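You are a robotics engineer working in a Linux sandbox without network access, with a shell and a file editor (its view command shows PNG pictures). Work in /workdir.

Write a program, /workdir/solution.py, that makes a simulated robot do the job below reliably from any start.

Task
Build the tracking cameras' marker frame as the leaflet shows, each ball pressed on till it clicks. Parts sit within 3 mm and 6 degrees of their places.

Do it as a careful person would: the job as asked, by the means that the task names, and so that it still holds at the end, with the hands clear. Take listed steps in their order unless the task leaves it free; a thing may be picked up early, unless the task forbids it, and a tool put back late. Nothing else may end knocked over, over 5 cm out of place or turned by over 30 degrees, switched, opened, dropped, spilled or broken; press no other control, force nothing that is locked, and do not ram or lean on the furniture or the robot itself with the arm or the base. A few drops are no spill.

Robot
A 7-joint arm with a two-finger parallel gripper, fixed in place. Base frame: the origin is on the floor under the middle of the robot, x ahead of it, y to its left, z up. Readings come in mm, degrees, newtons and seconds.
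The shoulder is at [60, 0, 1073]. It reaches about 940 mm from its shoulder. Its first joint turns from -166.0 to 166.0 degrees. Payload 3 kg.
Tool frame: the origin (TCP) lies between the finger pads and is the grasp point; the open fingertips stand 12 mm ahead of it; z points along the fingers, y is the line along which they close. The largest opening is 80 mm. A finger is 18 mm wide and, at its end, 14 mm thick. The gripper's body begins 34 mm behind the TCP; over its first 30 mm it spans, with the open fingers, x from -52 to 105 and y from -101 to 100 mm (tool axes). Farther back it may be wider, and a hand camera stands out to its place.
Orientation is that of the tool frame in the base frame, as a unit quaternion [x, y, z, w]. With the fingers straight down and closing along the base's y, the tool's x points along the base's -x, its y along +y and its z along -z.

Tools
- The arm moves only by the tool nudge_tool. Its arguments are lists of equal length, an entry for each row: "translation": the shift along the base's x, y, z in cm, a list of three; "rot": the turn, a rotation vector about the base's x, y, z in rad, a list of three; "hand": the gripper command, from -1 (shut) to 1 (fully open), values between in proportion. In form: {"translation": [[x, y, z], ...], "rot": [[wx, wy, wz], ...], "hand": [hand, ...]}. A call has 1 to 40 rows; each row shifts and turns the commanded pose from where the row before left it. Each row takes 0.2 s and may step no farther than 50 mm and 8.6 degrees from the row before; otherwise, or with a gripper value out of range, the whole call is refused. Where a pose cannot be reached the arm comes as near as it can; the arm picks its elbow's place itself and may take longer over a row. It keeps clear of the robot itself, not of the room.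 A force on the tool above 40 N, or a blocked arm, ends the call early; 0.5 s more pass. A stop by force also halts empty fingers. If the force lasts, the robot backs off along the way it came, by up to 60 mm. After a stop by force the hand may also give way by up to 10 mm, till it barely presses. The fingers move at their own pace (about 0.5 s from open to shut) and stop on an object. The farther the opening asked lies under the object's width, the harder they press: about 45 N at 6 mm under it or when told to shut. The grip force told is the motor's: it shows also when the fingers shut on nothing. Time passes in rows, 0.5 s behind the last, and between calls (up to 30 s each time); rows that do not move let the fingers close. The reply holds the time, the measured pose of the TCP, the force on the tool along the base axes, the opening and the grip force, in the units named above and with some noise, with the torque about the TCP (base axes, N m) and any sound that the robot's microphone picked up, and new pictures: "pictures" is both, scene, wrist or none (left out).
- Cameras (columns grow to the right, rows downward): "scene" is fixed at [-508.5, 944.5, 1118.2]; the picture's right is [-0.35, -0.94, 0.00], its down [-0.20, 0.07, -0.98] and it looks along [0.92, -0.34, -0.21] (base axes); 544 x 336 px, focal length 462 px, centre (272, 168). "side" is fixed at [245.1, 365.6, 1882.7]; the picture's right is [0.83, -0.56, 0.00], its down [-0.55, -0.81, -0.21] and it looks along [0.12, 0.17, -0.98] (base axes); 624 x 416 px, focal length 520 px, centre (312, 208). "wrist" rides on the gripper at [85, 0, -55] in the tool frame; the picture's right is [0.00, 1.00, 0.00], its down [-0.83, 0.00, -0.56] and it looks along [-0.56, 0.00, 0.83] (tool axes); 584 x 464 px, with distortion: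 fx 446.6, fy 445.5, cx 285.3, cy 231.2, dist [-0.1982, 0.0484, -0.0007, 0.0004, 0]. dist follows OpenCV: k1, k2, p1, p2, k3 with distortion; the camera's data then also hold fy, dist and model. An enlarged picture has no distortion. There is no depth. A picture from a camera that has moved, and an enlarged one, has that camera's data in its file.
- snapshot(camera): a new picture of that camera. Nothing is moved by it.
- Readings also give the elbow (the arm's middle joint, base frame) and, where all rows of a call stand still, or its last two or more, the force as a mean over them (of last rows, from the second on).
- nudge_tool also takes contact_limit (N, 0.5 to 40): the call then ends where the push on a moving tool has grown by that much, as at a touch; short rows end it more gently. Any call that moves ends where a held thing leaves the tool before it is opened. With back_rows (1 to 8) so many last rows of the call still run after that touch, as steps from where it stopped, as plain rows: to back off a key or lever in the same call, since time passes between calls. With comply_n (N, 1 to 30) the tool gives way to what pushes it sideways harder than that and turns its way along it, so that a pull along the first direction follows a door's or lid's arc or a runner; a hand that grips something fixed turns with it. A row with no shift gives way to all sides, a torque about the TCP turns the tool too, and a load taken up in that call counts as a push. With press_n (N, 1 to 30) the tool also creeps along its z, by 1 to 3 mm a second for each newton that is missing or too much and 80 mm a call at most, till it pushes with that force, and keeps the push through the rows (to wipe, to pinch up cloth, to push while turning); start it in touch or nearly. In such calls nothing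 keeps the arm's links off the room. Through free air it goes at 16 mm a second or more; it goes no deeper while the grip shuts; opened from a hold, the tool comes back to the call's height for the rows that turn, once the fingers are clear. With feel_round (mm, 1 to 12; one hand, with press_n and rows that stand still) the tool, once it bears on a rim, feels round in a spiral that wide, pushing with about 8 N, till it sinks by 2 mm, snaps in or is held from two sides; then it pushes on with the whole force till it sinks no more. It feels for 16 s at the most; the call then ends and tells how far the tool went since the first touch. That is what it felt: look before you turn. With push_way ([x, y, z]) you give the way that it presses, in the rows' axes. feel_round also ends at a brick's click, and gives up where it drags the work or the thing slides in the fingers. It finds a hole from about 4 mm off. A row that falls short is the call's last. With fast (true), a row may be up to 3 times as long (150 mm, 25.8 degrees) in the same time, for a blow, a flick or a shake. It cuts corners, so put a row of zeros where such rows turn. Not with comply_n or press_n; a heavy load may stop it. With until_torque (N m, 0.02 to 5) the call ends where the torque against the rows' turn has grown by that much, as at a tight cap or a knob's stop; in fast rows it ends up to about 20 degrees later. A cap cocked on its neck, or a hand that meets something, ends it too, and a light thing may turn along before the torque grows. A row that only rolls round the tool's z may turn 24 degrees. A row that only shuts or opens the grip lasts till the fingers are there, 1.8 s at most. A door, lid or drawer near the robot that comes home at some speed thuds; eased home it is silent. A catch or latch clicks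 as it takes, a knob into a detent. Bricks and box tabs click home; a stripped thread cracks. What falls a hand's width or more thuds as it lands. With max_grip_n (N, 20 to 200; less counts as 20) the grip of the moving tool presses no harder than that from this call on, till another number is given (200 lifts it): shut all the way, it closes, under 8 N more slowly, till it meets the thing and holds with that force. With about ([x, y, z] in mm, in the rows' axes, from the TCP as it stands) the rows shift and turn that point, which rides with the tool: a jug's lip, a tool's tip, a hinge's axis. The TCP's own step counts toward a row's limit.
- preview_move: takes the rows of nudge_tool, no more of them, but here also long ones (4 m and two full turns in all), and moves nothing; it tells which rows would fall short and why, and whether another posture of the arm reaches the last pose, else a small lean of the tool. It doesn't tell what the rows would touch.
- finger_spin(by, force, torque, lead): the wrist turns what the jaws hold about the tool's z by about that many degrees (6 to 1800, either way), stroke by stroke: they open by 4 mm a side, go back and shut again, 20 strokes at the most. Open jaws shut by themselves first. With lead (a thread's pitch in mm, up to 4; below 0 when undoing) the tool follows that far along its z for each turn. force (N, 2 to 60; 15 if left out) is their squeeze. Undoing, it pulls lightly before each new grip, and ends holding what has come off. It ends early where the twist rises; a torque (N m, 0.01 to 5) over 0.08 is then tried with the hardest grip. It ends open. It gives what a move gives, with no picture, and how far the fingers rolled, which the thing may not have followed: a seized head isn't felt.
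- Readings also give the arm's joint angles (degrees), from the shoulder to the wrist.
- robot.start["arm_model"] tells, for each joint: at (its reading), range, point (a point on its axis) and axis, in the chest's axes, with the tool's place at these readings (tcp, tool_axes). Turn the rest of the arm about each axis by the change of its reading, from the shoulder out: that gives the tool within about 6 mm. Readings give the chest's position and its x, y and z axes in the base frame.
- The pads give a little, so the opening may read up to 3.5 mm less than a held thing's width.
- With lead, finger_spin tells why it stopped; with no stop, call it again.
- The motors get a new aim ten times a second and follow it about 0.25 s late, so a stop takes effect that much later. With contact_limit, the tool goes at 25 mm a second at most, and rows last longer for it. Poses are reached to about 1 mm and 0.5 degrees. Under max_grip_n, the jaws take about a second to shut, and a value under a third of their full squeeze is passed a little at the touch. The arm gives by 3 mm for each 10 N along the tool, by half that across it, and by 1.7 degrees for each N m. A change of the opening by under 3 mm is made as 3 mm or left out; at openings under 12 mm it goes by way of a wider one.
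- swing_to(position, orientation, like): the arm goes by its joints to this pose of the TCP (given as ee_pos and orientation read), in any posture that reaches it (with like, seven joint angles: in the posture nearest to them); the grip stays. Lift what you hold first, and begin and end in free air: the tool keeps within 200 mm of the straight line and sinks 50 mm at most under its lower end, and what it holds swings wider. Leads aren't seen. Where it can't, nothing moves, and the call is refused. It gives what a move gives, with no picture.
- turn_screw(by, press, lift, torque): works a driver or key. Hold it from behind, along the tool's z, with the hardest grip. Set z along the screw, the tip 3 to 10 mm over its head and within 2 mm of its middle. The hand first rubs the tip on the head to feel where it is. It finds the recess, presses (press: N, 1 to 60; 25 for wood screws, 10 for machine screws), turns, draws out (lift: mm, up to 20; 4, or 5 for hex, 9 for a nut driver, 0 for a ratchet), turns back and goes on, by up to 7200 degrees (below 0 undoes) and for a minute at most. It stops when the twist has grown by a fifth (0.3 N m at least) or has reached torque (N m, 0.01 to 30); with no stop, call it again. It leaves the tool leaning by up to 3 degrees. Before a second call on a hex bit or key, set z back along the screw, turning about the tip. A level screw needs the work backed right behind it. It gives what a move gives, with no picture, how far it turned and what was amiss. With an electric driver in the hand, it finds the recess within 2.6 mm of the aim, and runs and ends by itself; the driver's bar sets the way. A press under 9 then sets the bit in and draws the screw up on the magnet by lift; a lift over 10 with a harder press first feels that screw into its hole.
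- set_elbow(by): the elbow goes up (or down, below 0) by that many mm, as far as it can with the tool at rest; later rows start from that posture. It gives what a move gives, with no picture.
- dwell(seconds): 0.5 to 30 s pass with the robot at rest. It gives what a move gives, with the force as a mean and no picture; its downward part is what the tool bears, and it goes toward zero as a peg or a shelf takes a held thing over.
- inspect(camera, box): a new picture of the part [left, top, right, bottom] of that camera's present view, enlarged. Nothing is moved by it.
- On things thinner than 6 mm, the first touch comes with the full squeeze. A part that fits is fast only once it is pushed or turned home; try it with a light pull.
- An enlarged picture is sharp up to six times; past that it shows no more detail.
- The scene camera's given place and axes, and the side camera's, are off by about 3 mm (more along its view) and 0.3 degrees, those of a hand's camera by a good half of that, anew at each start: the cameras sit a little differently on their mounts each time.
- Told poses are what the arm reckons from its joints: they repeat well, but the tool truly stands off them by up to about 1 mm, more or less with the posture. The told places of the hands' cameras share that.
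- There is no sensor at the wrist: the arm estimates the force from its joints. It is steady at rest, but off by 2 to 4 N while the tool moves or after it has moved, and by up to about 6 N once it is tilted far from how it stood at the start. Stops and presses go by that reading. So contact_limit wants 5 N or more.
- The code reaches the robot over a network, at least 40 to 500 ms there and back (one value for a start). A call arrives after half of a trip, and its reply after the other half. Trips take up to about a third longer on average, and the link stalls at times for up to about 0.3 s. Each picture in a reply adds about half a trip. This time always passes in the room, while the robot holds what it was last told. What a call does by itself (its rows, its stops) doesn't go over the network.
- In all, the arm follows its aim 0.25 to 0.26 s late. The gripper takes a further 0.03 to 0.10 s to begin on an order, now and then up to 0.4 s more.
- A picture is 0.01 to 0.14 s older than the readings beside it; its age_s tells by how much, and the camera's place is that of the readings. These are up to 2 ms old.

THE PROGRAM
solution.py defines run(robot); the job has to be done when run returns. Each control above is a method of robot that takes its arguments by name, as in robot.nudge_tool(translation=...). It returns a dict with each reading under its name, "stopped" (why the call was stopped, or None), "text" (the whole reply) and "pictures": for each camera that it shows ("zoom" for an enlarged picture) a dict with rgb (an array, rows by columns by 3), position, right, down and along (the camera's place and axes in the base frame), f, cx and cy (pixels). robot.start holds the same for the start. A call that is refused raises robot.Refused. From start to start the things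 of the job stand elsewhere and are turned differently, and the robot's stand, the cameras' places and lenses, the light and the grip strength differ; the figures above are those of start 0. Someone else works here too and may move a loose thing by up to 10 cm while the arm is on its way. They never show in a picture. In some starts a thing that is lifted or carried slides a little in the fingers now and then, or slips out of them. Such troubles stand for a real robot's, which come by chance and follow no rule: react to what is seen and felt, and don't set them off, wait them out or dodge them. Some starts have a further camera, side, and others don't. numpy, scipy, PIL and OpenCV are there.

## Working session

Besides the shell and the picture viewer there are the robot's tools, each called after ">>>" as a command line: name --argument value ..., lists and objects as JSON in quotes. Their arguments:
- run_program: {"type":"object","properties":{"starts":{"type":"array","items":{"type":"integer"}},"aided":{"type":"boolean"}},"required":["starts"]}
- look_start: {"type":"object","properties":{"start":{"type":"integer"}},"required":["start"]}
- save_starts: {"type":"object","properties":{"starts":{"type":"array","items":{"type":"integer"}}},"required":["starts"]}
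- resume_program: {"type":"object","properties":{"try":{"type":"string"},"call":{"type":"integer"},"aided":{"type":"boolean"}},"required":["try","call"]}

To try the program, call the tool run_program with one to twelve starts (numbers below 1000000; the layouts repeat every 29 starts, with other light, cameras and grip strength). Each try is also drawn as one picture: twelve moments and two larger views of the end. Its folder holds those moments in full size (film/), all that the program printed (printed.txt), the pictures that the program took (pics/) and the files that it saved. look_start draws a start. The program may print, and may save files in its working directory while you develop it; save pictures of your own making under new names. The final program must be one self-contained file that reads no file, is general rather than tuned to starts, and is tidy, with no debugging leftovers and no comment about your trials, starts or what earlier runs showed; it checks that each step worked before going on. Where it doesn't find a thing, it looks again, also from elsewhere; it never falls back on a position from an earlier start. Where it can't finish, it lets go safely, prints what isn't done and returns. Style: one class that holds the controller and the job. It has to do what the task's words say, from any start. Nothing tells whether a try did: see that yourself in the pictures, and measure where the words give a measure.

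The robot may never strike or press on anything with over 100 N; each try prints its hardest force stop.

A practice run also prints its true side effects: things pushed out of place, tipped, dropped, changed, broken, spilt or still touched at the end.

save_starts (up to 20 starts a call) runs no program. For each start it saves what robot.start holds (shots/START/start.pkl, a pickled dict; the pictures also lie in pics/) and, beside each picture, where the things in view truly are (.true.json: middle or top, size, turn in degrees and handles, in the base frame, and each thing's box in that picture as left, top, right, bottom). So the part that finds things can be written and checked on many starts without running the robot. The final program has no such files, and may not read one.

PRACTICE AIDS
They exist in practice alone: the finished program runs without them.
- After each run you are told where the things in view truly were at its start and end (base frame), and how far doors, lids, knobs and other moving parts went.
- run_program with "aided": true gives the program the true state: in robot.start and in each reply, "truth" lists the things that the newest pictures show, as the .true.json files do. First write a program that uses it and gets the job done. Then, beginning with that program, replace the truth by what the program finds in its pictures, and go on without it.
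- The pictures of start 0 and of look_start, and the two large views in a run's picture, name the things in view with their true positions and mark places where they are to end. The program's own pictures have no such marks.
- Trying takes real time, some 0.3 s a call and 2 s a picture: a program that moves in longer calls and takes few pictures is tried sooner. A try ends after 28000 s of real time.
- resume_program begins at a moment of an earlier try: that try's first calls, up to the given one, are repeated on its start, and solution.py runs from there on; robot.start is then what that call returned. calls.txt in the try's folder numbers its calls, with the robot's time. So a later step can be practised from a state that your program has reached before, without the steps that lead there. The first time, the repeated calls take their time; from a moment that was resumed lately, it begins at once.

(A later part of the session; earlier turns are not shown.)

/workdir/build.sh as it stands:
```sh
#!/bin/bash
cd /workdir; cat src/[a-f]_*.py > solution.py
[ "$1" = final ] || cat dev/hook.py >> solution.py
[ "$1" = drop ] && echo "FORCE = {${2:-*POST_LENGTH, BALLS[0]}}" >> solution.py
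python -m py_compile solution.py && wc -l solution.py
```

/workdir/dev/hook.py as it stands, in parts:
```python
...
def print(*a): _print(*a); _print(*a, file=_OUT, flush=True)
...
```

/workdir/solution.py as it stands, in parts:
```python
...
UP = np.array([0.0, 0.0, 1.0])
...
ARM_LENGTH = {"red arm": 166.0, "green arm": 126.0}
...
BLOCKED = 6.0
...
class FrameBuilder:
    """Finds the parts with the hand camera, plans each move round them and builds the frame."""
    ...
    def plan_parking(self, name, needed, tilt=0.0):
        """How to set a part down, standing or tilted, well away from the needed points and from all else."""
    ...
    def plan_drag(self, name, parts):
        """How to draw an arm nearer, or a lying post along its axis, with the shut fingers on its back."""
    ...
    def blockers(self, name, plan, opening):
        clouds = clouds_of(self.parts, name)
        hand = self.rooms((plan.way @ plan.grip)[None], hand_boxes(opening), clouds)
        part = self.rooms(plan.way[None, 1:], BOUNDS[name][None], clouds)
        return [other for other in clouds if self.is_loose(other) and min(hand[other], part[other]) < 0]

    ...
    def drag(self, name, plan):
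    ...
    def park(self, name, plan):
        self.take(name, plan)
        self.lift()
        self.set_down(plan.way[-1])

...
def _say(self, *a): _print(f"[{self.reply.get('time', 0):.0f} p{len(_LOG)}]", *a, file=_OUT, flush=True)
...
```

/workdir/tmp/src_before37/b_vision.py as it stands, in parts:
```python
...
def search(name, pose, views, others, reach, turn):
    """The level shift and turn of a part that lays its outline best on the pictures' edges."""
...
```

```bash
cd /workdir && ./build.sh && cat >> solution.py <<'E'
_site=FrameBuilder.site_block; _todo=['block','post','arm']
_presses, _grips = presses_of, grips_of
def _steep(r):
    g,c=r; t=np.degrees(np.arccos(np.clip(-g[:,2,2],-1,1))); return g[t>40],c[t>40]
def _forced(self):
    global presses_of, grips_of
    while _todo:
        w=_todo.pop(0)
        if w=='block':
            p=self.plan_drag('block',self.parts); _say(self,'FORCED block drag',p.cost,(p.way[-1]-p.way[0])[:2,3])
            if p.cost<BLOCKED: return self.drag('block',p)
        if w=='post':
            grips_of=lambda n,pose=np.eye(4),anyhow=False: _steep(_grips(n,pose,anyhow)) if anyhow and n=='red post' else _grips(n,pose,anyhow)
            p=self.plan_parking('red post',self.parts['red post'][None,:3,3]+UP*10); grips_of=_grips; _say(self,'FORCED post',p.cost)
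            if p.cost<BLOCKED and not self.blockers('red post',p,32): self.park('red post',p); self.surveyed=False; return
        if w=='arm':
            presses_of=lambda *a:_steep(_presses(*a))
            p,n=min(((self.plan_drag(n,self.parts),n) for n in ARM_LENGTH),key=lambda x:x[0].cost); presses_of=_presses; _say(self,'FORCED arm',n,p.cost,(p.way[-1]-p.way[0])[:2,3])
            if p.cost<BLOCKED: return self.drag(n,p)
    return _site(self)
FrameBuilder.site_block=_forced
E
python -m py_compile solution.py; awk 'length>120' src/*.py
```

```text
1908 solution.py
```

>>> run_program --starts '[19,3,16,26]' --aided true

```text
start 19: the program ran to its end; ended at 801 s after 591 calls; force stops 0; side effects: none; picture: runs/039_start19/film.png
truly, at the start (base frame, mm): corner block middle [247.0, 740.0, 784.0], turned 79.0 degrees; red arm middle [419.0, 541.0, 784.0], turned 36.0 degrees; green arm middle [350.0, 631.0, 784.0], turned 25.0 degrees; green post middle [600.0, 409.0, 823.0], turned -22.0 degrees; blue post middle [651.0, 389.0, 838.0], turned -22.0 degrees; red post middle [606.0, 614.0, 805.0], turned 110.0 degrees; marker ball middle [680.0, 312.0, 811.0], turned -22.0 degrees; marker ball middle [629.0, 333.0, 811.0], turned -22.0 degrees; marker ball middle [578.0, 353.0, 811.0], turned -22.0 degrees
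truly, at the end (base frame, mm): corner block middle [339.0, 703.0, 784.0], turned 166.0 degrees; red arm middle [235.0, 728.0, 784.0], turned 167.0 degrees; green arm middle [318.0, 619.0, 784.0], turned -104.0 degrees; green post middle [306.0, 572.0, 821.0], turned -29.0 degrees; blue post middle [339.0, 704.0, 836.0], turned -28.0 degrees; red post middle [169.0, 744.0, 809.0], turned 20.0 degrees; marker ball middle [339.0, 704.0, 904.0], turned -29.0 degrees; marker ball middle [169.0, 744.0, 849.0], turned -13.0 degrees; marker ball middle [306.0, 572.0, 874.0], turned -28.0 degrees; leaflet middle [457.0, 875.0, 907.0], turned -54.0 degrees
The frame is built.
cpu 90

start 3: the program ran to its end; ended at 708 s after 516 calls; force stops 0; side effects: none; picture: runs/039_start3/film.png
truly, at the start (base frame, mm): corner block middle [357.0, 695.0, 784.0], turned -44.0 degrees; red arm middle [461.0, 508.0, 784.0], turned -87.0 degrees; green arm middle [236.0, 744.0, 784.0], turned -99.0 degrees; green post middle [608.0, 357.0, 823.0], turned -50.0 degrees; blue post middle [643.0, 315.0, 838.0], turned -50.0 degrees; red post middle [581.0, 486.0, 805.0], turned 82.0 degrees; marker ball middle [633.0, 234.0, 811.0], turned -50.0 degrees; marker ball middle [597.0, 276.0, 811.0], turned -50.0 degrees; marker ball middle [562.0, 318.0, 811.0], turned -50.0 degrees
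truly, at the end (base frame, mm): corner block middle [351.0, 564.0, 784.0], turned -36.0 degrees; red arm middle [437.0, 501.0, 784.0], turned -36.0 degrees; green arm middle [401.0, 634.0, 784.0], turned 55.0 degrees; green post middle [429.0, 674.0, 821.0], turned -51.0 degrees; blue post middle [350.0, 564.0, 836.0], turned -50.0 degrees; red post middle [493.0, 461.0, 809.0], turned 45.0 degrees; marker ball middle [350.0, 564.0, 904.0], turned -35.0 degrees; marker ball middle [493.0, 461.0, 849.0], turned -36.0 degrees; marker ball middle [429.0, 674.0, 874.0], turned -51.0 degrees; charging plug middle [594.0, 718.0, 778.0], turned 141.0 degrees; leaflet middle [436.0, 956.0, 907.0], turned -39.0 degrees; marker holder middle [620.0, 295.0, 788.0], turned -50.0 degrees
The frame is built.
cpu 110

start 16: the program ran to its end; ended at 871 s after 509 calls; force stops 0; side effects: none; picture: runs/039_start16/film.png
truly, at the start (base frame, mm): corner block middle [413.0, 653.0, 784.0], turned 134.0 degrees; red arm middle [50.0, 430.0, 784.0], turned 7.0 degrees; green arm middle [99.0, 627.0, 784.0], turned -1.0 degrees; green post middle [484.0, 492.0, 823.0], turned 7.0 degrees; blue post middle [539.0, 498.0, 838.0], turned 7.0 degrees; red post middle [615.0, 624.0, 805.0], turned -107.0 degrees; marker ball middle [601.0, 445.0, 811.0], turned 7.0 degrees; marker ball middle [546.0, 439.0, 811.0], turned 7.0 degrees; marker ball middle [491.0, 432.0, 811.0], turned 7.0 degrees; marker holder middle [542.0, 469.0, 788.0], turned 7.0 degrees; charging plug middle [313.0, 728.0, 778.0], turned -174.0 degrees
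truly, at the end (base frame, mm): corner block middle [201.0, 479.0, 784.0], turned 45.0 degrees; red arm middle [277.0, 554.0, 784.0], turned 45.0 degrees; green arm middle [140.0, 541.0, 784.0], turned 134.0 degrees; green post middle [106.0, 576.0, 821.0], turned 1.0 degrees; blue post middle [200.0, 479.0, 836.0], turned 0.0 degrees; red post middle [326.0, 603.0, 809.0], turned -106.0 degrees; marker ball middle [326.0, 603.0, 849.0], turned 0.0 degrees; marker ball middle [106.0, 576.0, 874.0], turned 30.0 degrees; marker ball middle [200.0, 479.0, 904.0], turned 30.0 degrees; charging plug middle [313.0, 728.0, 778.0], turned -174.0 degrees; leaflet middle [25.0, 800.0, 907.0], turned 7.0 degrees; marker holder middle [542.0, 469.0, 788.0], turned 7.0 degrees
The frame is built.
cpu 116

start 26: the program ran to its end; ended at 1247 s after 937 calls; force stops 0; side effects: none; picture: runs/039_start26/film.png
truly, at the start (base frame, mm): corner block middle [509.0, 589.0, 784.0], turned 11.0 degrees; red arm middle [291.0, 589.0, 784.0], turned -33.0 degrees; green arm middle [351.0, 754.0, 784.0], turned -27.0 degrees; green post middle [698.0, 425.0, 823.0], turned -20.0 degrees; blue post middle [749.0, 406.0, 838.0], turned -20.0 degrees; red post middle [536.0, 423.0, 805.0], turned 155.0 degrees; marker ball middle [781.0, 331.0, 811.0], turned -20.0 degrees; marker ball middle [729.0, 350.0, 811.0], turned -20.0 degrees; marker ball middle [677.0, 368.0, 811.0], turned -20.0 degrees
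truly, at the end (base frame, mm): corner block middle [430.0, 503.0, 784.0], turned -2.0 degrees; red arm middle [536.0, 499.0, 784.0], turned -1.0 degrees; green arm middle [434.0, 591.0, 784.0], turned 87.0 degrees; green post middle [436.0, 640.0, 821.0], turned -32.0 degrees; blue post middle [430.0, 503.0, 836.0], turned -33.0 degrees; red post middle [606.0, 498.0, 809.0], turned 153.0 degrees; marker ball middle [606.0, 498.0, 849.0], turned -106.0 degrees; marker ball middle [436.0, 640.0, 874.0], turned -17.0 degrees; marker ball middle [430.0, 503.0, 904.0], turned -2.0 degrees; charging plug middle [630.0, 683.0, 778.0], turned 141.0 degrees; leaflet middle [469.0, 903.0, 907.0], turned -47.0 degrees; marker holder middle [739.0, 378.0, 788.0], turned -20.0 degrees
The frame is built.
cpu 119
```

```bash
cd /workdir && for s in 19 3 16 26; do echo == $s; grep -E "FORCED|SURVEY|DRAG|STOP|PARK|TAKE|SKEW|SET" runs/039_start$s/trace.txt | cut -c1-190 | awk '!/ball|blue post|green post/ || /STOP/' | head -24; done; echo; awk '/third ball/{f=1} f' runs/039_start26/trace.txt | grep -E "sink|TAKE|home|SKEW" | cut -c1-170 | head -40
```

```text
== 19
[16 p8] SURVEY cpu 10.6 table 765.8 ll374,818,0 hh647,360,0 bb249,742,0 ra354,495,0 ga294,608,0 bp658,388,6 gp603,411,6 rp614,615,0 fb682,314,22 sb583,352,22 tb631,335,22
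[77 p22] SURVEY cpu 3.4 table 773.5 ll373,819,0 hh640,361,0 bb246,739,0 ra351,493,0 ga292,605,0 bp651,388,6 gp600,410,6 rp607,613,0 fb679,312,22 sb577,353,22 tb628,334,22
[77 p22] FORCED block drag 0.20100313293319008 [ -9.77 -38.79]
[77 p22] DRAG block
[77 p22] TAKE ('block',) () cost 0.2 cpu 0.0 grip [ 3.32 -1.75 33.07] tilt 20 [246.3  739.37] 79 -> [236.53 700.58] 79
[121 p31] SURVEY cpu 3.8 table 773.5 ll375,824,0 hh640,361,0 bb238,706,0 ra351,493,0 ga292,605,0 bp651,388,6 gp600,409,6 rp603,613,0 fb680,311,22 sb577,353,22 tb629,332,22
[121 p31] PARK ('red post',) () cost 2.0 cpu 0.8 grip [ 0.  0. 34.] tilt 45 [602.57 612.62] 90 -> [542.57 512.62] -0
[121 p31] FORCED post 2.038901880989318
[121 p31] TAKE ('red post',) () cost 2.0 cpu 0.0 grip [ 0.  0. 34.] tilt 45 [602.57 612.62] 90 -> [542.57 512.62] -0
[170 p34] SET [542.57 512.62 773.53] False
[189 p42] SURVEY cpu 3.5 table 773.5 ll374,819,0 hh640,361,0 bb238,705,0 ra351,493,0 ga292,605,0 bp651,389,6 gp599,409,6 rp541,511,0 fb679,313,22 sb577,352,22 tb629,333,22
[189 p42] FORCED arm green arm 1.7021487103276638 [-16.66 -36.37]
[189 p42] DRAG green arm
[189 p42] TAKE ('green arm',) () cost 1.7 cpu 0.0 grip [60.96 -0.58 33.44] tilt 45 [291.92 605.15] 24 -> [275.26 568.79] 24
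[233 p51] SURVEY cpu 3.3 table 773.5 ll372,820,0 hh640,361,0 bb238,705,0 ra351,493,0 ga280,578,0 bp651,388,6 gp599,409,6 rp540,512,0 fb679,312,22 sb579,354,22 tb628,334,22
[233 p51] TAKE ('block',) () cost 9.4 cpu 0.0 grip [25.46 25.46 15.  ] tilt 0 [238.11 705.17] 78 -> [338.11 705.17] 168
[285 p54] TAKE ('red arm',) () cost 0.5 cpu 0.0 grip [54.  0. 16.] tilt 10 [350.86 492.99] 35 -> [314.56 708.49] 166
[349 p61] TAKE ('green arm',) () cost 0.8 cpu 0.0 grip [54.  0. 16.] tilt 10 [280.31 577.87] 25 -> [332.22 679.71] -104
[513 p79] TAKE ('red post',) () cost 0.4 cpu 0.0 grip [ 0.  0. 34.] tilt 10 [540.44 511.6 ] -15 -> [166.62 744.92] -14
[798 p107] SKEW {'red arm': 0.26, 'green arm': 0.71} block: [339.25 703.58] 166.2 red arm: [235.15 728.89] 166.5 green arm: [317.93 619.76] -103.9 cpu 2.3
== 3
[14 p8] SURVEY cpu 9.7 table 776.7 ll366,873,0 hh616,294,0 bb358,691,0 ra457,587,0 ga244,803,-0 bp639,313,6 gp603,356,6 rp577,483,0 fb628,234,22 sb560,315,22 tb592,275,22
[66 p22] SURVEY cpu 3.3 table 776.2 ll367,879,0 hh618,297,0 bb354,694,0 ra455,590,0 ga243,806,-0 bp641,316,6 gp606,357,6 rp579,487,0 fb630,236,22 sb559,318,22 tb595,276,22
[66 p22] FORCED block drag 0.20433802034476206 [-15.62 -36.82]
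[66 p22] DRAG block
[66 p22] TAKE ('block',) () cost 0.2 cpu 0.0 grip [ 0.24  3.75 33.07] tilt 20 [354.4  693.63] -44 -> [338.77 656.8 ] -44
[112 p31] SURVEY cpu 3.6 table 776.2 ll364,877,0 hh617,297,0 bb350,682,0 ra455,590,0 ga244,806,-0 bp641,316,6 gp605,356,6 rp578,485,0 fb631,236,22 sb559,318,22 tb594,276,22
[112 p31] PARK ('red post',) () cost 1.7 cpu 0.7 grip [ 0.  0. 34.] tilt 45 [578.35 484.69] -45 -> [538.35 424.69] -75
[112 p31] FORCED post 1.6738637340848228
[112 p31] TAKE ('red post',) () cost 1.7 cpu 0.0 grip [ 0.  0. 34.] tilt 45 [578.35 484.69] -45 -> [538.35 424.69] -75
[149 p34] SET [538.35 424.69 776.21] False
[165 p42] SURVEY cpu 3.3 table 776.2 ll355,863,0 hh618,297,0 bb350,683,0 ra456,590,0 ga243,807,-0 bp642,316,6 gp606,358,6 rp537,425,0 fb630,236,22 sb557,318,22 tb595,277,22
[165 p42] FORCED arm red arm 1.6975388435266037 [-24.76 -31.41]
[165 p42] DRAG red arm
[165 p42] TAKE ('red arm',) () cost 1.7 cpu 0.0 grip [83.86 -1.94 33.44] tilt 45 [455.79 589.74] -87 -> [431.03 558.32] -87
[190 p43]    STOP stopped in row 10: the force on the tool changed by as much as was asked; the commanded pose now lies on the row's line, as far along as the tool got None [-0.2, -0.1, 4.9]
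[210 p51] SURVEY cpu 3.5 table 776.2 ll367,879,0 hh618,297,0 bb350,683,0 ra439,569,0 ga243,807,-0 bp641,316,6 gp605,357,6 rp537,424,0 fb631,236,22 sb559,318,22 tb595,276,22
[210 p51] TAKE ('block',) () cost 7.0 cpu 0.0 grip [25.46 25.46 15.  ] tilt 0 [349.57 682.95] -45 -> [349.57 562.95] -30
[262 p54] TAKE ('red arm',) () cost 0.7 cpu 0.0 grip [54.  0. 16.] tilt 22 [439.41 569.49] -87 -> [368.84 550.13] -36
[333 p60] TAKE ('green arm',) () cost 0.7 cpu 0.0 grip [54.  0. 16.] tilt 10 [243.43 806.67] -99 -> [364.32 584.1 ] 54
[502 p79] TAKE ('red post',) () cost 0.4 cpu 0.0 grip [ 0.  0. 34.] tilt 10 [536.97 423.91] 150 -> [493.27 461.45] 144
[705 p105] SKEW {'red arm': 0.56, 'green arm': 0.39} block: [349.34 564.64] -35.8 red arm: [435.73 501.69] -35.8 green arm: [399.48 634.88] 54.8 cpu 1.4
== 16
[22 p8] SURVEY cpu 9.8 table 780.3 ll33,699,0 hh541,464,0 bb413,647,0 ra-30,417,0 ga37,624,0 bp537,494,6 gp483,488,6 rp613,618,0 fb489,429,22 sb544,434,22 tb597,440,22
[87 p22] SURVEY cpu 3.5 table 773.8 ll33,700,0 hh544,467,0 bb415,652,0 ra-31,419,0 ga37,628,0 bp540,498,6 gp488,491,6 rp618,623,0 fb493,431,22 sb547,437,22 tb603,442,22
[87 p22] FORCED block drag 0.21334697122496116 [-19.13 -35.13]
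[87 p22] DRAG block
[87 p22] TAKE ('block',) () cost 0.2 cpu 0.0 grip [-0.47 -3.73 33.07] tilt 20 [415.04 651.97] 134 -> [395.9  616.84] 134
[144 p31] SURVEY cpu 3.6 table 773.8 ll35,700,0 hh544,468,0 bb397,620,0 ra-30,418,0 ga38,628,0 bp540,498,6 gp485,492,6 rp619,623,0 fb494,431,22 sb547,438,22 tb602,444,22
[144 p31] PARK ('red post',) () cost 2.6 cpu 0.7 grip [ 0.  0. 34.] tilt 45 [618.58 622.87] -0 -> [398.58 502.87] -0
[144 p31] FORCED post 2.5977178644869787
[144 p31] TAKE ('red post',) () cost 2.6 cpu 0.0 grip [ 0.  0. 34.] tilt 45 [618.58 622.87] -0 -> [398.58 502.87] -0
[189 p34] SET [398.58 502.87 773.83] False
[214 p42] SURVEY cpu 3.6 table 773.8 ll33,700,0 hh544,468,0 bb397,620,0 ra-30,418,0 ga38,628,0 bp540,499,6 gp488,491,6 rp398,503,0 fb494,431,22 sb547,438,22 tb602,444,22
[214 p42] FORCED arm green arm 1.6975308641975309 [ -2.6  -39.92]
[214 p42] DRAG green arm
[214 p42] TAKE ('green arm',) () cost 1.7 cpu 0.0 grip [62.03 -1.88 33.44] tilt 45 [ 37.89 628.  ] -1 -> [ 35.28 588.08] -1
[269 p51] SURVEY cpu 3.7 table 773.8 ll33,700,0 hh544,467,0 bb397,620,0 ra-31,419,0 ga36,597,0 bp541,498,6 gp488,491,6 rp398,503,0 fb493,431,22 sb548,437,22 tb602,443,22
[269 p51] TAKE ('block',) () cost 6.2 cpu 0.0 grip [25.46 25.46 15.  ] tilt 0 [397.26 620.  ] 130 -> [197.26 480.  ] 40
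[329 p54] TAKE ('red arm',) () cost 0.5 cpu 0.0 grip [54.  0. 16.] tilt 22 [-30.54 418.52] 7 -> [218.2  495.53] 45
[413 p60] TAKE ('green arm',) () cost 0.6 cpu 0.0 grip [66.  0. 16.] tilt 10 [ 36.06 596.55] 1 -> [183.83 495.64] 135
[606 p78] TAKE ('red post',) () cost 0.5 cpu 0.0 grip [ 0.  0. 34.] tilt 10 [398.17 502.55] 180 -> [326.51 602.01] 180
[868 p104] SKEW {'red arm': 0.45, 'green arm': 0.22} block: [201.17 478.26] 44.4 red arm: [277.14 553.37] 44.6 green arm: [141.24 539.72] 134.3 cpu 1.2
== 26
[22 p8] SURVEY cpu 9.6 table 772.8 ll393,837,0 hh741,376,0 bb513,589,0 ra224,634,0 ga298,782,0 bp754,405,6 gp702,424,6 rp537,422,0 fb681,367,22 sb733,348,22 tb782,330,22
[85 p22] SURVEY cpu 3.5 table 775.0 ll395,841,0 hh739,377,0 bb510,588,0 ra222,633,0 ga296,781,0 bp751,405,6 gp699,424,6 rp536,422,0 fb678,368,22 sb730,349,22 tb779,330,22
[85 p22] FORCED block drag 0.2137962414300099 [-24.29 -31.78]
[85 p22] DRAG block
[85 p22] TAKE ('block',) () cost 0.2 cpu 0.0 grip [ 3.6   1.08 33.07] tilt 20 [509.65 588.41] 11 -> [485.36 556.63] 11
[138 p31] SURVEY cpu 3.5 table 775.0 ll391,838,0 hh739,377,0 bb489,560,0 ra223,633,0 ga296,780,0 bp751,406,6 gp699,425,6 rp534,422,0 fb678,368,22 sb730,349,22 tb779,331,22
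[138 p31] PARK ('red post',) () cost 1.6 cpu 0.7 grip [ 0.  0. 34.] tilt 45 [534.5  422.23] 90 -> [534.5  362.23] 90
[138 p31] FORCED post 1.5999999999999999
[138 p31] TAKE ('red post',) () cost 1.6 cpu 0.0 grip [ 0.  0. 34.] tilt 45 [534.5  422.23] 90 -> [534.5  362.23] 90
[180 p34] SET [534.5  362.23 774.97] False
[202 p42] SURVEY cpu 3.2 table 775.0 ll392,838,0 hh739,377,0 bb489,561,0 ra222,633,0 ga296,781,0 bp751,405,6 gp699,424,6 rp535,362,0 fb678,367,22 sb730,349,22 tb780,330,22
[202 p42] FORCED arm green arm 1.7414204807555853 [-17.12 -44.15]
[202 p42] DRAG green arm
[202 p42] TAKE ('green arm',) () cost 1.7 cpu 0.0 grip [62.3  -2.   33.44] tilt 45 [295.64 781.32] -27 -> [278.52 737.17] -27
[256 p51] SURVEY cpu 3.6 table 775.0 ll394,840,0 hh739,377,0 bb489,560,0 ra222,633,0 ga282,746,0 bp751,406,6 gp699,424,6 rp535,361,0 fb677,368,22 sb730,349,22 tb779,330,22
[256 p51] TAKE ('block',) () cost 5.9 cpu 0.0 grip [25.46 25.46 15.  ] tilt 0 [489.14 560.21] -2 -> [429.14 500.21] -2
[316 p54] TAKE ('red arm',) () cost 0.1 cpu 0.0 grip [66.  0. 16.] tilt 10 [222.45 632.68] -33 -> [453.68 501.33] -2
[384 p60] TAKE ('green arm',) () cost 0.6 cpu 0.0 grip [66.  0. 16.] tilt 10 [281.62 745.7 ] -26 -> [430.79 527.3 ] 88
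[647 p82] TAKE ('red post',) () cost 0.4 cpu 0.0 grip [ 0.  0. 34.] tilt 10 [535.2  361.29] 180 -> [606.16 496.99] 178
[1243 p128] SKEW {'red arm': 0.78, 'green arm': 0.75} block: [429.52 502.47] -2.1 red arm: [536.3  499.41] -1.2 green arm: [433.42 590.25] 87.3 cpu 1.7

[988 p110] TAKE ('third ball',) () cost 1.0 cpu 0.0 grip [ 0.   0.  18.5] tilt 10 [779.46 329.53] -5 -> [605.47 497.5 ] -92
[1026 p115]    sink 2.4/6.0 lag 2.5 F [-1.0, 0.0, 5.6] drift [-0.1  0.6] from [-0.02  0.14 -0.41] [ 0.34  0.26 -0.01]
[1041 p116]    sink 2.8/6.0 lag 1.8 F [-2.7, 1.0, 5.3] drift [-0.1  0.6] from [ 0.18  0.02 -0.01] [ 0.38  0.27 -0.01]
[1063 p117]    sink 2.1/6.0 lag 2.6 F [-3.1, 0.8, 7.8] drift [0.1 0.4] from [0.41 0.49 0.19] [-0.16  0.18  0.02]
[1080 p118]    sink 2.1/6.0 lag 2.6 F [-2.2, 1.0, 4.9] drift [-0.2  0.4] from [ 0.17 -0.06 -0.31] [-0.05  0.26  0.03]
[1100 p119]    sink 2.8/6.0 lag 1.8 F [-3.7, 1.0, 3.1] drift [0.  0.5] from [0.01 0.11 0.1 ] [-0.17  0.67  0.02]
[1115 p120]    sink 2.8/6.0 lag 1.8 F [-2.5, 0.0, 5.3] drift [0.  0.3] from [0.03 0.2  0.1 ] [-0.16  0.67  0.02]
[1136 p121]    sink 1.9/6.0 lag 1.6 F [-0.9, 0.9, 4.6] drift [ 0.3 -0.1] from [-0.26 -0.07 -0.1 ] [-0.2   0.67  0.02]
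[1157 p122]    sink 1.8/6.0 lag 1.4 F [-2.0, 0.2, 2.6] drift [ 0.1 -0.2] from [-0.1   0.28 -0.2 ] [-0.21  0.68  0.02]
[1174 p123]    sink 2.4/6.0 lag 2.9 F [-1.5, 0.1, 6.1] drift [0.  0.4] from [0.03 0.2  0.4 ] [-0.25  0.68  0.02]
[1196 p124]    sink 2.7/6.0 lag 2.3 F [-2.4, 0.7, 5.3] drift [0.  0.1] from [-0.02 -0.45 -0.1 ] [-0.18  0.68  0.02]
[1219 p125]    sink 6.1/6.0 lag 0.1 F [-0.4, 1.6, 2.7] drift [0.  0.5] from [ 0.49  0.54 -0.1 ] [-0.18  0.69  0.02]
[1228 p125]    home True over -0.0 [-3.0, -1.0, 16.7] snap
[1243 p128] SKEW {'red arm': 0.78, 'green arm': 0.75} block: [429.52 502.47] -2.1 red arm: [536.3  499.41] -1.2 green arm: [433.42 590.25] 87.3 cpu 1.7
```

```bash
cd /workdir && grep -E "CALIB" runs/039_start*/trace.txt; awk '/TAKE \(.blue post/{f=1} f' runs/039_start26/trace.txt | cut -c1-175 | grep -v rows | awk '/TAKE/{n=0} {n++} n<26' | tail -130
```

```text
runs/039_start16/trace.txt:[63 p14] CALIB table 773.83 sup 0.72 mount [-0.33  1.16  0.81] [-0.1  -0.02 -0.02]
runs/039_start19/trace.txt:[60 p14] CALIB table 773.53 sup 0.90 mount [ 1.75 -1.13 -2.04] [-0.06  0.09 -0.01]
runs/039_start26/trace.txt:[64 p14] CALIB table 774.97 sup 0.94 mount [ 0.55 -1.24 -0.34] [-0.06  0.07  0.02]
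runs/039_start3/trace.txt:[51 p14] CALIB table 776.21 sup 0.92 mount [1.67 1.   0.83] [-0.1   0.07  0.  ]
[445 p66] TAKE ('blue post',) () cost 0.2 cpu 0.0 grip [ 0.  0. 89.] tilt 10 [750.63 405.79] 10 -> [429.25 502.95] -2
[452 p67]    loc blue post 1 d [-1.38  0.67  0.  ] 0.00 sup 1.00 z 6.00
[459 p68]    loc blue post 1 d [-0.45 -0.28  0.  ] 0.00 sup 1.00 z 6.00
[462 p68]    width 16.5 F [-1.1, 1.9, 0.7] q [  30   55    1   66   -6   50 -156]
[473 p69]    grip blue post d [-0.46 -1.53  0.  ] [0.01 0.   0.  ] tcp [-0.43  0.83 88.83] 
[473 p69]    loc block 1 d [ 0.22 -0.37  0.  ] -0.21 sup 0.88 z 0.00
[476 p70]    grip blue post d [ 0.07  0.04 -0.  ] [ 0.03 -0.01 -0.  ] tcp [-0.49  0.85 88.83] 
[476 p70]    loc block 1 d [-0.13 -0.09  0.  ] -0.01 sup 0.88 z 0.00
[478 p71]    grip blue post d [ 0.04 -0.02  0.  ] [-0. -0.  0.] tcp [-0.53  0.86 88.83] 
[478 p71]    loc block 1 d [ 0.07 -0.1   0.  ] -0.01 sup 0.90 z 0.00
[496 p71]    sink 1.8/6.0 lag 0.8 F [-2.7, 2.6, 2.8] drift [-0.3 -0.1] from [ 0.46  0.61 -0.6 ] [0.16 0.15 0.11]
[499 p72]    grip blue post d [-0.05  0.05 -0.  ] [ 0.02 -0.   -0.  ] tcp [-0.48  0.84 88.83] 
[499 p72]    loc block 1 d [-0.16  0.01  0.  ] -0.02 sup 0.90 z 0.00
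[518 p72]    sink 3.0/6.0 lag 1.3 F [-2.5, 0.6, 1.8] drift [-0.3 -0.2] from [ 0.06  0.23 -0.1 ] [0.19 0.03 0.13]
[520 p73]    grip blue post d [-0.01  0.03 -0.  ] [ 0.02  0.   -0.  ] tcp [-0.47  0.85 88.83] 
[520 p73]    loc block 1 d [ 0.36 -0.16  0.  ] 0.01 sup 0.90 z 0.00
[539 p73]    sink 2.8/6.0 lag 1.6 F [-4.3, 0.0, 5.4] drift [0.  0.3] from [-0.2   0.15 -0.2 ] [0.21 0.04 0.12]
[542 p74]    grip blue post d [-0.17  0.02 -0.  ] [0.02 0.   0.  ] tcp [-0.3   0.86 88.83] 
[542 p74]    loc block 1 d [-0.26 -0.09  0.  ] -0.01 sup 0.90 z 0.00
[561 p74]    sink 2.5/6.0 lag 2.1 F [-1.7, -0.1, 5.6] drift [-0.3 -0.2] from [ 0.09  0.06 -0.4 ] [0.68 0.05 0.16]
[563 p75]    grip blue post d [-0.07  0.   -0.  ] [ 0.02  0.   -0.  ] tcp [-0.24  0.89 88.83] 
[563 p75]    loc block 1 d [0.01 0.12 0.  ] 0.05 sup 0.90 z 0.00
[584 p75]    sink 7.3/6.0 lag -0.8 F [-0.2, 1.2, 0.5] drift [0. 0.] from [-0.75  0.21 -1.  ] [0.7  0.16 0.12]
[590 p75]    sink 9.4/12.7 lag 1.8 F [-1.5, 0.8, 3.5] drift [0.1 0. ]
[590 p75]    home True over 0.3 [-1.5, 0.8, 3.5] None
[595 p76] TAKE ('green post',) () cost 0.0 cpu 0.0 grip [ 0.  0. 59.] tilt 10 [698.95 424.38] 25 -> [433.82 639.17] 13
[598 p77]    loc green post 1 d [-1.17  0.85  0.  ] 0.00 sup 1.00 z 6.00
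[605 p78]    loc green post 1 d [-0.49 -0.04  0.  ] -0.00 sup 1.00 z 6.00
[608 p78]    width 16.2 F [-1.1, 2.2, 1.6] q [  32   50    3   80   -5   40 -168]
[620 p79]    grip green post d [-0.98 -1.05 -0.  ] [-0.04  0.01  0.  ] tcp [-0.32  0.6  58.93] 
[620 p79]    loc green arm 1 d [-1.03 -0.73  0.  ] -0.20 sup 0.99 z 0.00
[623 p80]    grip green post d [-0.02 -0.02 -0.  ] [ 0.02 -0.    0.  ] tcp [-0.3   0.64 58.93] 
[623 p80]    loc green arm 1 d [-0.28  0.04  0.  ] 0.06 sup 0.98 z 0.00
[625 p81]    grip green post d [ 0.37 -0.   -0.  ] [ 0.03 -0.    0.  ] tcp [-0.67  0.67 58.93] 
[625 p81]    loc green arm 1 d [-0.25  0.07  0.  ] 0.01 sup 0.92 z 0.00
[634 p81]    sink 6.3/6.0 lag 0.0 F [-3.1, 1.4, 0.5] drift [0.4 0. ] from [0.05 0.08 0.5 ] [ 0.07  0.32 -0.17]
[642 p81]    sink 12.3/15.2 lag 3.7 F [-3.1, -0.5, 6.3] drift [-0.3  0.3]
[642 p81]    home True over -0.1 [-3.1, -0.5, 6.3] None
[647 p82]    loc green post 1 d [1.56 0.68 0.  ] 0.00 sup 1.00 z 4.00
[647 p82] TAKE ('red post',) () cost 0.4 cpu 0.0 grip [ 0.  0. 34.] tilt 10 [535.2  361.29] 180 -> [606.16 496.99] 178
[653 p83]    loc red post 1 d [-0.71 -1.21  0.  ] -0.00 sup 1.00 z 0.00
[660 p84]    loc red post 1 d [-0.55 -0.29  0.  ] -0.00 sup 1.00 z 0.00
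[663 p84]    width 16.2 F [-1.1, 1.5, 2.1] q [ 36  35   0 109   8  45  30]
[671 p85]    grip red post d [-0.  0. -0.] [-0. -0.  0.] tcp [-1.24 -0.31 34.43] 
[671 p85]    loc red arm 1 d [-0.72 -0.77  0.  ] 0.42 sup 1.00 z 0.00
[674 p86]    grip red post d [-0. -0. -0.] [-0. -0.  0.] tcp [-1.24 -0.31 34.43] 
[674 p86]    loc red arm 1 d [0.22 0.03 0.  ] -0.01 sup 1.00 z 0.00
[677 p87]    grip red post d [0. 0. 0.] [ 0. -0. -0.] tcp [-1.24 -0.31 34.43] 
[677 p87]    loc red arm 1 d [-0.2   0.05  0.  ] 0.02 sup 1.00 z 0.00
[692 p87]    sink 7.3/6.0 lag -0.4 F [-2.6, -0.1, 0.1] drift [0.3 0.3] from [-0.08 -0.05 -0.1 ] [0.13 0.   0.03]
[699 p87]    sink 10.9/13.6 lag 2.7 F [-2.5, -0.8, 7.9] drift [0.1 0.1]
[699 p87]    home True over -0.3 [-2.5, -0.8, 7.9] None
[704 p88]    loc red post 1 d [-0.31 -1.25  0.  ] -0.00 sup 1.00 z 4.00
[704 p88] TAKE ('first ball',) () cost 0.6 cpu 0.0 grip [ 0.   0.  18.5] tilt 10 [677.37 367.98] -20 -> [429.35 502.27] -2
[711 p89]    loc first ball 1 d [-0.41  0.16  0.  ] 0.00 sup 1.00 z 22.00
[718 p90]    loc first ball 1 d [-0.46 -0.13  0.  ] 0.00 sup 0.97 z 22.00
[721 p90]    width 23.2 F [-2.4, 1.5, 1.1] q [  32   46    0   90  -13   38 -118]
[732 p91]    grip first ball d [-1.28 -1.37 -0.  ] [-1.26  0.01  0.  ] tcp [ 0.27  0.6  18.65] 
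[732 p91]    loc blue post 1 d [0.55 0.22 0.  ] 0.00 sup 0.98 z 4.00
[735 p92]    grip first ball d [-0.07 -0.12 -0.  ] [ 0.21  0.   -0.  ] tcp [ 0.35  0.78 18.65] 
[735 p92]    loc blue post 1 d [-0.12  0.06  0.  ] 0.00 sup 1.00 z 4.00
[738 p93]    grip first ball d [ 0.01  0.01 -0.  ] [0.31 0.   0.  ] tcp [ 0.34  0.87 18.65] 
[738 p93]    loc blue post 1 d [-0.23 -0.13  0.  ] 0.00 sup 1.00 z 4.00
[749 p93]    sink 2.0/6.0 lag 1.5 F [-2.1, 0.5, 5.1] drift [0.2 0.7] from [ 0.14  0.02 -0.33] [ 0.6   0.11 -0.03]
[751 p94]    grip first ball d [-0.01  0.04 -0.  ] [ 0.13  0.   -0.  ] tcp [ 0.35  0.88 18.65] 
[751 p94]    loc blue post 1 d [ 0.09 -0.02  0.  ] 0.00 sup 1.00 z 4.00
[771 p94]    sink 2.2/6.0 lag 2.1 F [-1.4, 0.5, 4.5] drift [0.2 0.2] from [-0.14 -0.23 -0.03] [ 0.73  0.11 -0.03]
[773 p95]    grip first ball d [-0.03 -0.03  0.  ] [-0.02  0.   -0.  ] tcp [ 0.37  0.9  18.65] 
[773 p95]    loc blue post 1 d [0.05 0.06 0.  ] 0.00 sup 1.00 z 4.00
[784 p95]    sink 2.6/6.0 lag 1.8 F [-1.7, -0.2, 5.1] drift [0.  0.1] from [-0.03 -0.08  0.47] [ 0.72  0.11 -0.03]
[786 p96]    grip first ball d [-0.01  0.02 -0.  ] [0.03 0.   0.  ] tcp [ 0.38  0.89 18.65] 
[786 p96]    loc blue post 1 d [-0.03  0.18  0.  ] 0.00 sup 1.00 z 4.00
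[793 p96]    sink 2.4/6.0 lag 1.8 F [0.4, 1.0, 4.5] drift [0.4 0.4] from [-0.03 -0.06  0.07] [ 0.75  0.12 -0.03]
[796 p97]    grip first ball d [-0.01  0.02 -0.  ] [0.14 0.   0.  ] tcp [ 0.39  0.91 18.65] 
[796 p97]    loc blue post 1 d [ 0.1  -0.22  0.  ] 0.00 sup 1.00 z 4.00
[814 p97]    sink 2.0/6.0 lag 0.1 F [0.7, 0.1, 3.7] drift [ 0.1 -0.1] from [-0.11  0.18 -0.33] [ 0.89  0.12 -0.03]
[816 p98]    grip first ball d [-0.02 -0.    0.  ] [-0.03  0.   -0.  ] tcp [ 0.41  0.91 18.65] 
[816 p98]    loc blue post 1 d [0.08 0.17 0.  ] 0.00 sup 1.00 z 4.00
[849 p99] TAKE ('second ball',) () cost 0.6 cpu 0.0 grip [ 0.   0.  18.5] tilt 10 [729.54 349.33] -5 -> [434.64 637.59] -2
[852 p100]    loc second ball 1 d [-1.23 -0.02  0.  ] -0.00 sup 1.00 z 22.00
[860 p101]    loc second ball 1 d [-0.04 -0.02  0.  ] -0.00 sup 1.00 z 22.00
[863 p101]    width 22.8 F [-0.3, 1.9, 1.7] q [  27   51    1   82  -10   39 -140]
[878 p102]    grip second ball d [-0.96 -1.12 -0.  ] [-0.7   0.01  0.  ] tcp [ 0.1   0.61 19.14] 
[878 p102]    loc green post 1 d [ 1.31 -0.86  0.  ] -0.00 sup 1.00 z 4.00
[880 p103]    grip second ball d [-0.04 -0.07 -0.  ] [0.14 0.   0.  ] tcp [ 0.14  0.73 19.14] 
[880 p103]    loc green post 1 d [-0.16 -0.09  0.  ] -0.00 sup 1.00 z 4.00
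[883 p104]    grip second ball d [ 0.  0. -0.] [0.13 0.   0.  ] tcp [ 0.14  0.77 19.14] 
[883 p104]    loc green post 1 d [-0.04  0.33  0.  ] -0.00 sup 1.00 z 4.00
[903 p104]    sink 2.9/6.0 lag 2.1 F [-2.2, 0.8, 4.4] drift [-0.1 -0.3] from [0.07 0.32 0.09] [ 0.21 -0.08  0.25]
[905 p105]    grip second ball d [ 0.03 -0.   -0.  ] [ 0.09  0.   -0.  ] tcp [ 0.11  0.8  19.14] 
[905 p105]    loc green post 1 d [ 0.17 -0.2   0.  ] -0.00 sup 1.00 z 4.00
[923 p105]    sink 2.7/6.0 lag 2.3 F [-2.5, 2.6, 5.0] drift [-0.4  0.3] from [ 0.11 -0.14 -0.21] [ 0.3  -0.08  0.25]
[925 p106]    grip second ball d [ 0.02  0.03 -0.  ] [ 0.08  0.   -0.  ] tcp [ 0.09  0.8  19.14] 
[925 p106]    loc green post 1 d [-0.14  0.02  0.  ] -0.00 sup 1.00 z 4.00
[931 p106]    sink 1.6/6.0 lag 1.5 F [-2.7, 0.6, 4.3] drift [-0.5  0.3] from [-0.04 -0.16 -0.52] [ 0.38 -0.08  0.25]
[933 p107]    grip second ball d [ 0.02  0.01 -0.  ] [ 0.04  0.   -0.  ] tcp [ 0.07  0.8  19.14] 
[933 p107]    loc green post 1 d [-0.14  0.06  0.  ] -0.00 sup 1.00 z 4.00
[942 p107]    sink 2.2/6.0 lag 2.1 F [-1.1, -0.3, 5.5] drift [ 0.  -0.2] from [0.12 0.08 0.08] [ 0.41 -0.07  0.25]
[944 p108]    grip second ball d [ 0.03 -0.01  0.  ] [-0.  0. -0.] tcp [ 0.04  0.81 19.14] 
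[944 p108]    loc green post 1 d [ 0.05 -0.05  0.  ] -0.00 sup 1.00 z 4.00
[962 p108]    sink 1.8/6.0 lag 1.3 F [-0.4, 0.2, 4.1] drift [-0.3  0. ] from [ 0.53  0.03 -0.12] [ 0.41 -0.07  0.25]
[964 p109]    grip second ball d [ 0.03  0.01 -0.  ] [ 0.15  0.   -0.  ] tcp [ 0.01  0.85 19.14] 
[964 p109]    loc green post 1 d [-0.07  0.02  0.  ] -0.00 sup 1.00 z 4.00
[988 p110] TAKE ('third ball',) () cost 1.0 cpu 0.0 grip [ 0.   0.  18.5] tilt 10 [779.46 329.53] -5 -> [605.47 497.5 ] -92
[990 p111]    loc third ball 1 d [0.8  1.56 0.  ] -0.00 sup 1.00 z 22.00
[997 p112]    loc third ball 1 d [-0.54 -0.2   0.  ] -0.00 sup 1.00 z 22.00
[1000 p112]    width 22.8 F [-1.4, 1.6, 0.8] q [  25   59    0   66   -8   46 -145]
[1012 p113]    grip third ball d [-0.51 -0.92  0.  ] [-0.75  0.01 -0.  ] tcp [ 0.08  0.69 17.74] 
[1012 p113]    loc red post 1 d [-0.26  1.16  0.  ] 0.00 sup 1.00 z 4.00
[1015 p114]    grip third ball d [ 0.   -0.05 -0.  ] [0.23 0.01 0.  ] tcp [ 0.07  0.81 17.74] 
[1015 p114]    loc red post 1 d [-0.17 -0.14  0.  ] 0.00 sup 1.00 z 4.00
[1018 p115]    grip third ball d [ 0.01  0.02 -0.  ] [ 0.17  0.   -0.  ] tcp [ 0.06  0.85 17.74] 
[1018 p115]    loc red post 1 d [-0.06  0.11  0.  ] 0.00 sup 1.00 z 4.00
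[1026 p115]    sink 2.4/6.0 lag 2.5 F [-1.0, 0.0, 5.6] drift [-0.1  0.6] from [-0.02  0.14 -0.41] [ 0.34  0.26 -0.01]
[1028 p116]    grip third ball d [-0.02  0.01 -0.  ] [ 0.05  0.   -0.  ] tcp [ 0.08  0.85 17.74] 
[1028 p116]    loc red post 1 d [0.13 0.12 0.  ] 0.00 sup 1.00 z 4.00
[1041 p116]    sink 2.8/6.0 lag 1.8 F [-2.7, 1.0, 5.3] drift [-0.1  0.6] from [ 0.18  0.02 -0.01] [ 0.38  0.27 -0.01]
[1043 p117]    grip third ball d [-0.01 -0.   -0.  ] [0.03 0.   0.  ] tcp [ 0.08  0.86 17.74] 
[1043 p117]    loc red post 1 d [ 0.18 -0.17  0.  ] 0.00 sup 1.00 z 4.00
[1063 p117]    sink 2.1/6.0 lag 2.6 F [-3.1, 0.8, 7.8] drift [0.1 0.4] from [0.41 0.49 0.19] [-0.16  0.18  0.02]
[1065 p118]    grip third ball d [ 0.01  0.01 -0.  ] [ 0.03  0.   -0.  ] tcp [ 0.07  0.86 17.74] 
[1065 p118]    loc red post 1 d [-0.24  0.26  0.  ] 0.00 sup 1.00 z 4.00
[1080 p118]    sink 2.1/6.0 lag 2.6 F [-2.2, 1.0, 4.9] drift [-0.2  0.4] from [ 0.17 -0.06 -0.31] [-0.05  0.26  0.03]
[1082 p119]    grip third ball d [ 0.01 -0.01  0.  ] [-0.03  0.    0.  ] tcp [ 0.06  0.86 17.74] 
[1082 p119]    loc red post 1 d [ 0.21 -0.35  0.  ] 0.00 sup 1.00 z 4.00
[1100 p119]    sink 2.8/6.0 lag 1.8 F [-3.7, 1.0, 3.1] drift [0.  0.5] from [0.01 0.11 0.1 ] [-0.17  0.67  0.02]
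[1102 p120]    grip third ball d [-0.03  0.01 -0.  ] [ 0.02  0.   -0.  ] tcp [ 0.1   0.85 17.74] 
[1102 p120]    loc red post 1 d [-0.11 -0.14  0.  ] 0.00 sup 1.00 z 4.00
```

```bash
cd /workdir && cat > dev/att.py <<'E'
import re,glob,sys,collections,numpy as np
C=collections.defaultdict(list);big=[]
for f in sorted(sum((glob.glob(f'/workdir/runs/{r}_*/trace.txt') for r in sys.argv[1:]),[])):
    n=None;k=0
    for l in open(f):
        m=re.search(r"TAKE \('([a-z ]+)'",l)
        if m: n=m[1];k=0
        if re.search(r'sink [\d.-]+/6.0',l) and 'from' in l: k+=1
        if 'home True' in l:
            C[n].append(k)
            if k>2: big.append((f.split('/')[-2],n,k))
for n,v in C.items(): print(n,len(v),sorted(collections.Counter(v).items()))
print(big)
E
python dev/att.py 028 029 030 031 032 033 036 039
```

```text
red arm 78 [(1, 72), (2, 6)]
green arm 78 [(1, 66), (2, 8), (3, 3), (7, 1)]
blue post 78 [(1, 74), (2, 3), (5, 1)]
green post 78 [(1, 77), (2, 1)]
red post 78 [(1, 77), (2, 1)]
first ball 78 [(1, 76), (2, 1), (6, 1)]
second ball 77 [(1, 73), (2, 3), (6, 1)]
third ball 77 [(1, 66), (2, 5), (3, 1), (5, 1), (6, 3), (11, 1)]
[('028_start77', 'green arm', 3), ('028_start77', 'third ball', 3), ('029_start93', 'third ball', 6), ('031_start102', 'green arm', 3), ('031_start112', 'third ball', 6), ('032_start125', 'third ball', 5), ('036_start135', 'green arm', 7), ('036_start151', 'green arm', 3), ('036_start151', 'third ball', 6), ('039_start26', 'blue post', 5), ('039_start26', 'first ball', 6), ('039_start26', 'second ball', 6), ('039_start26', 'third ball', 11)]
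```

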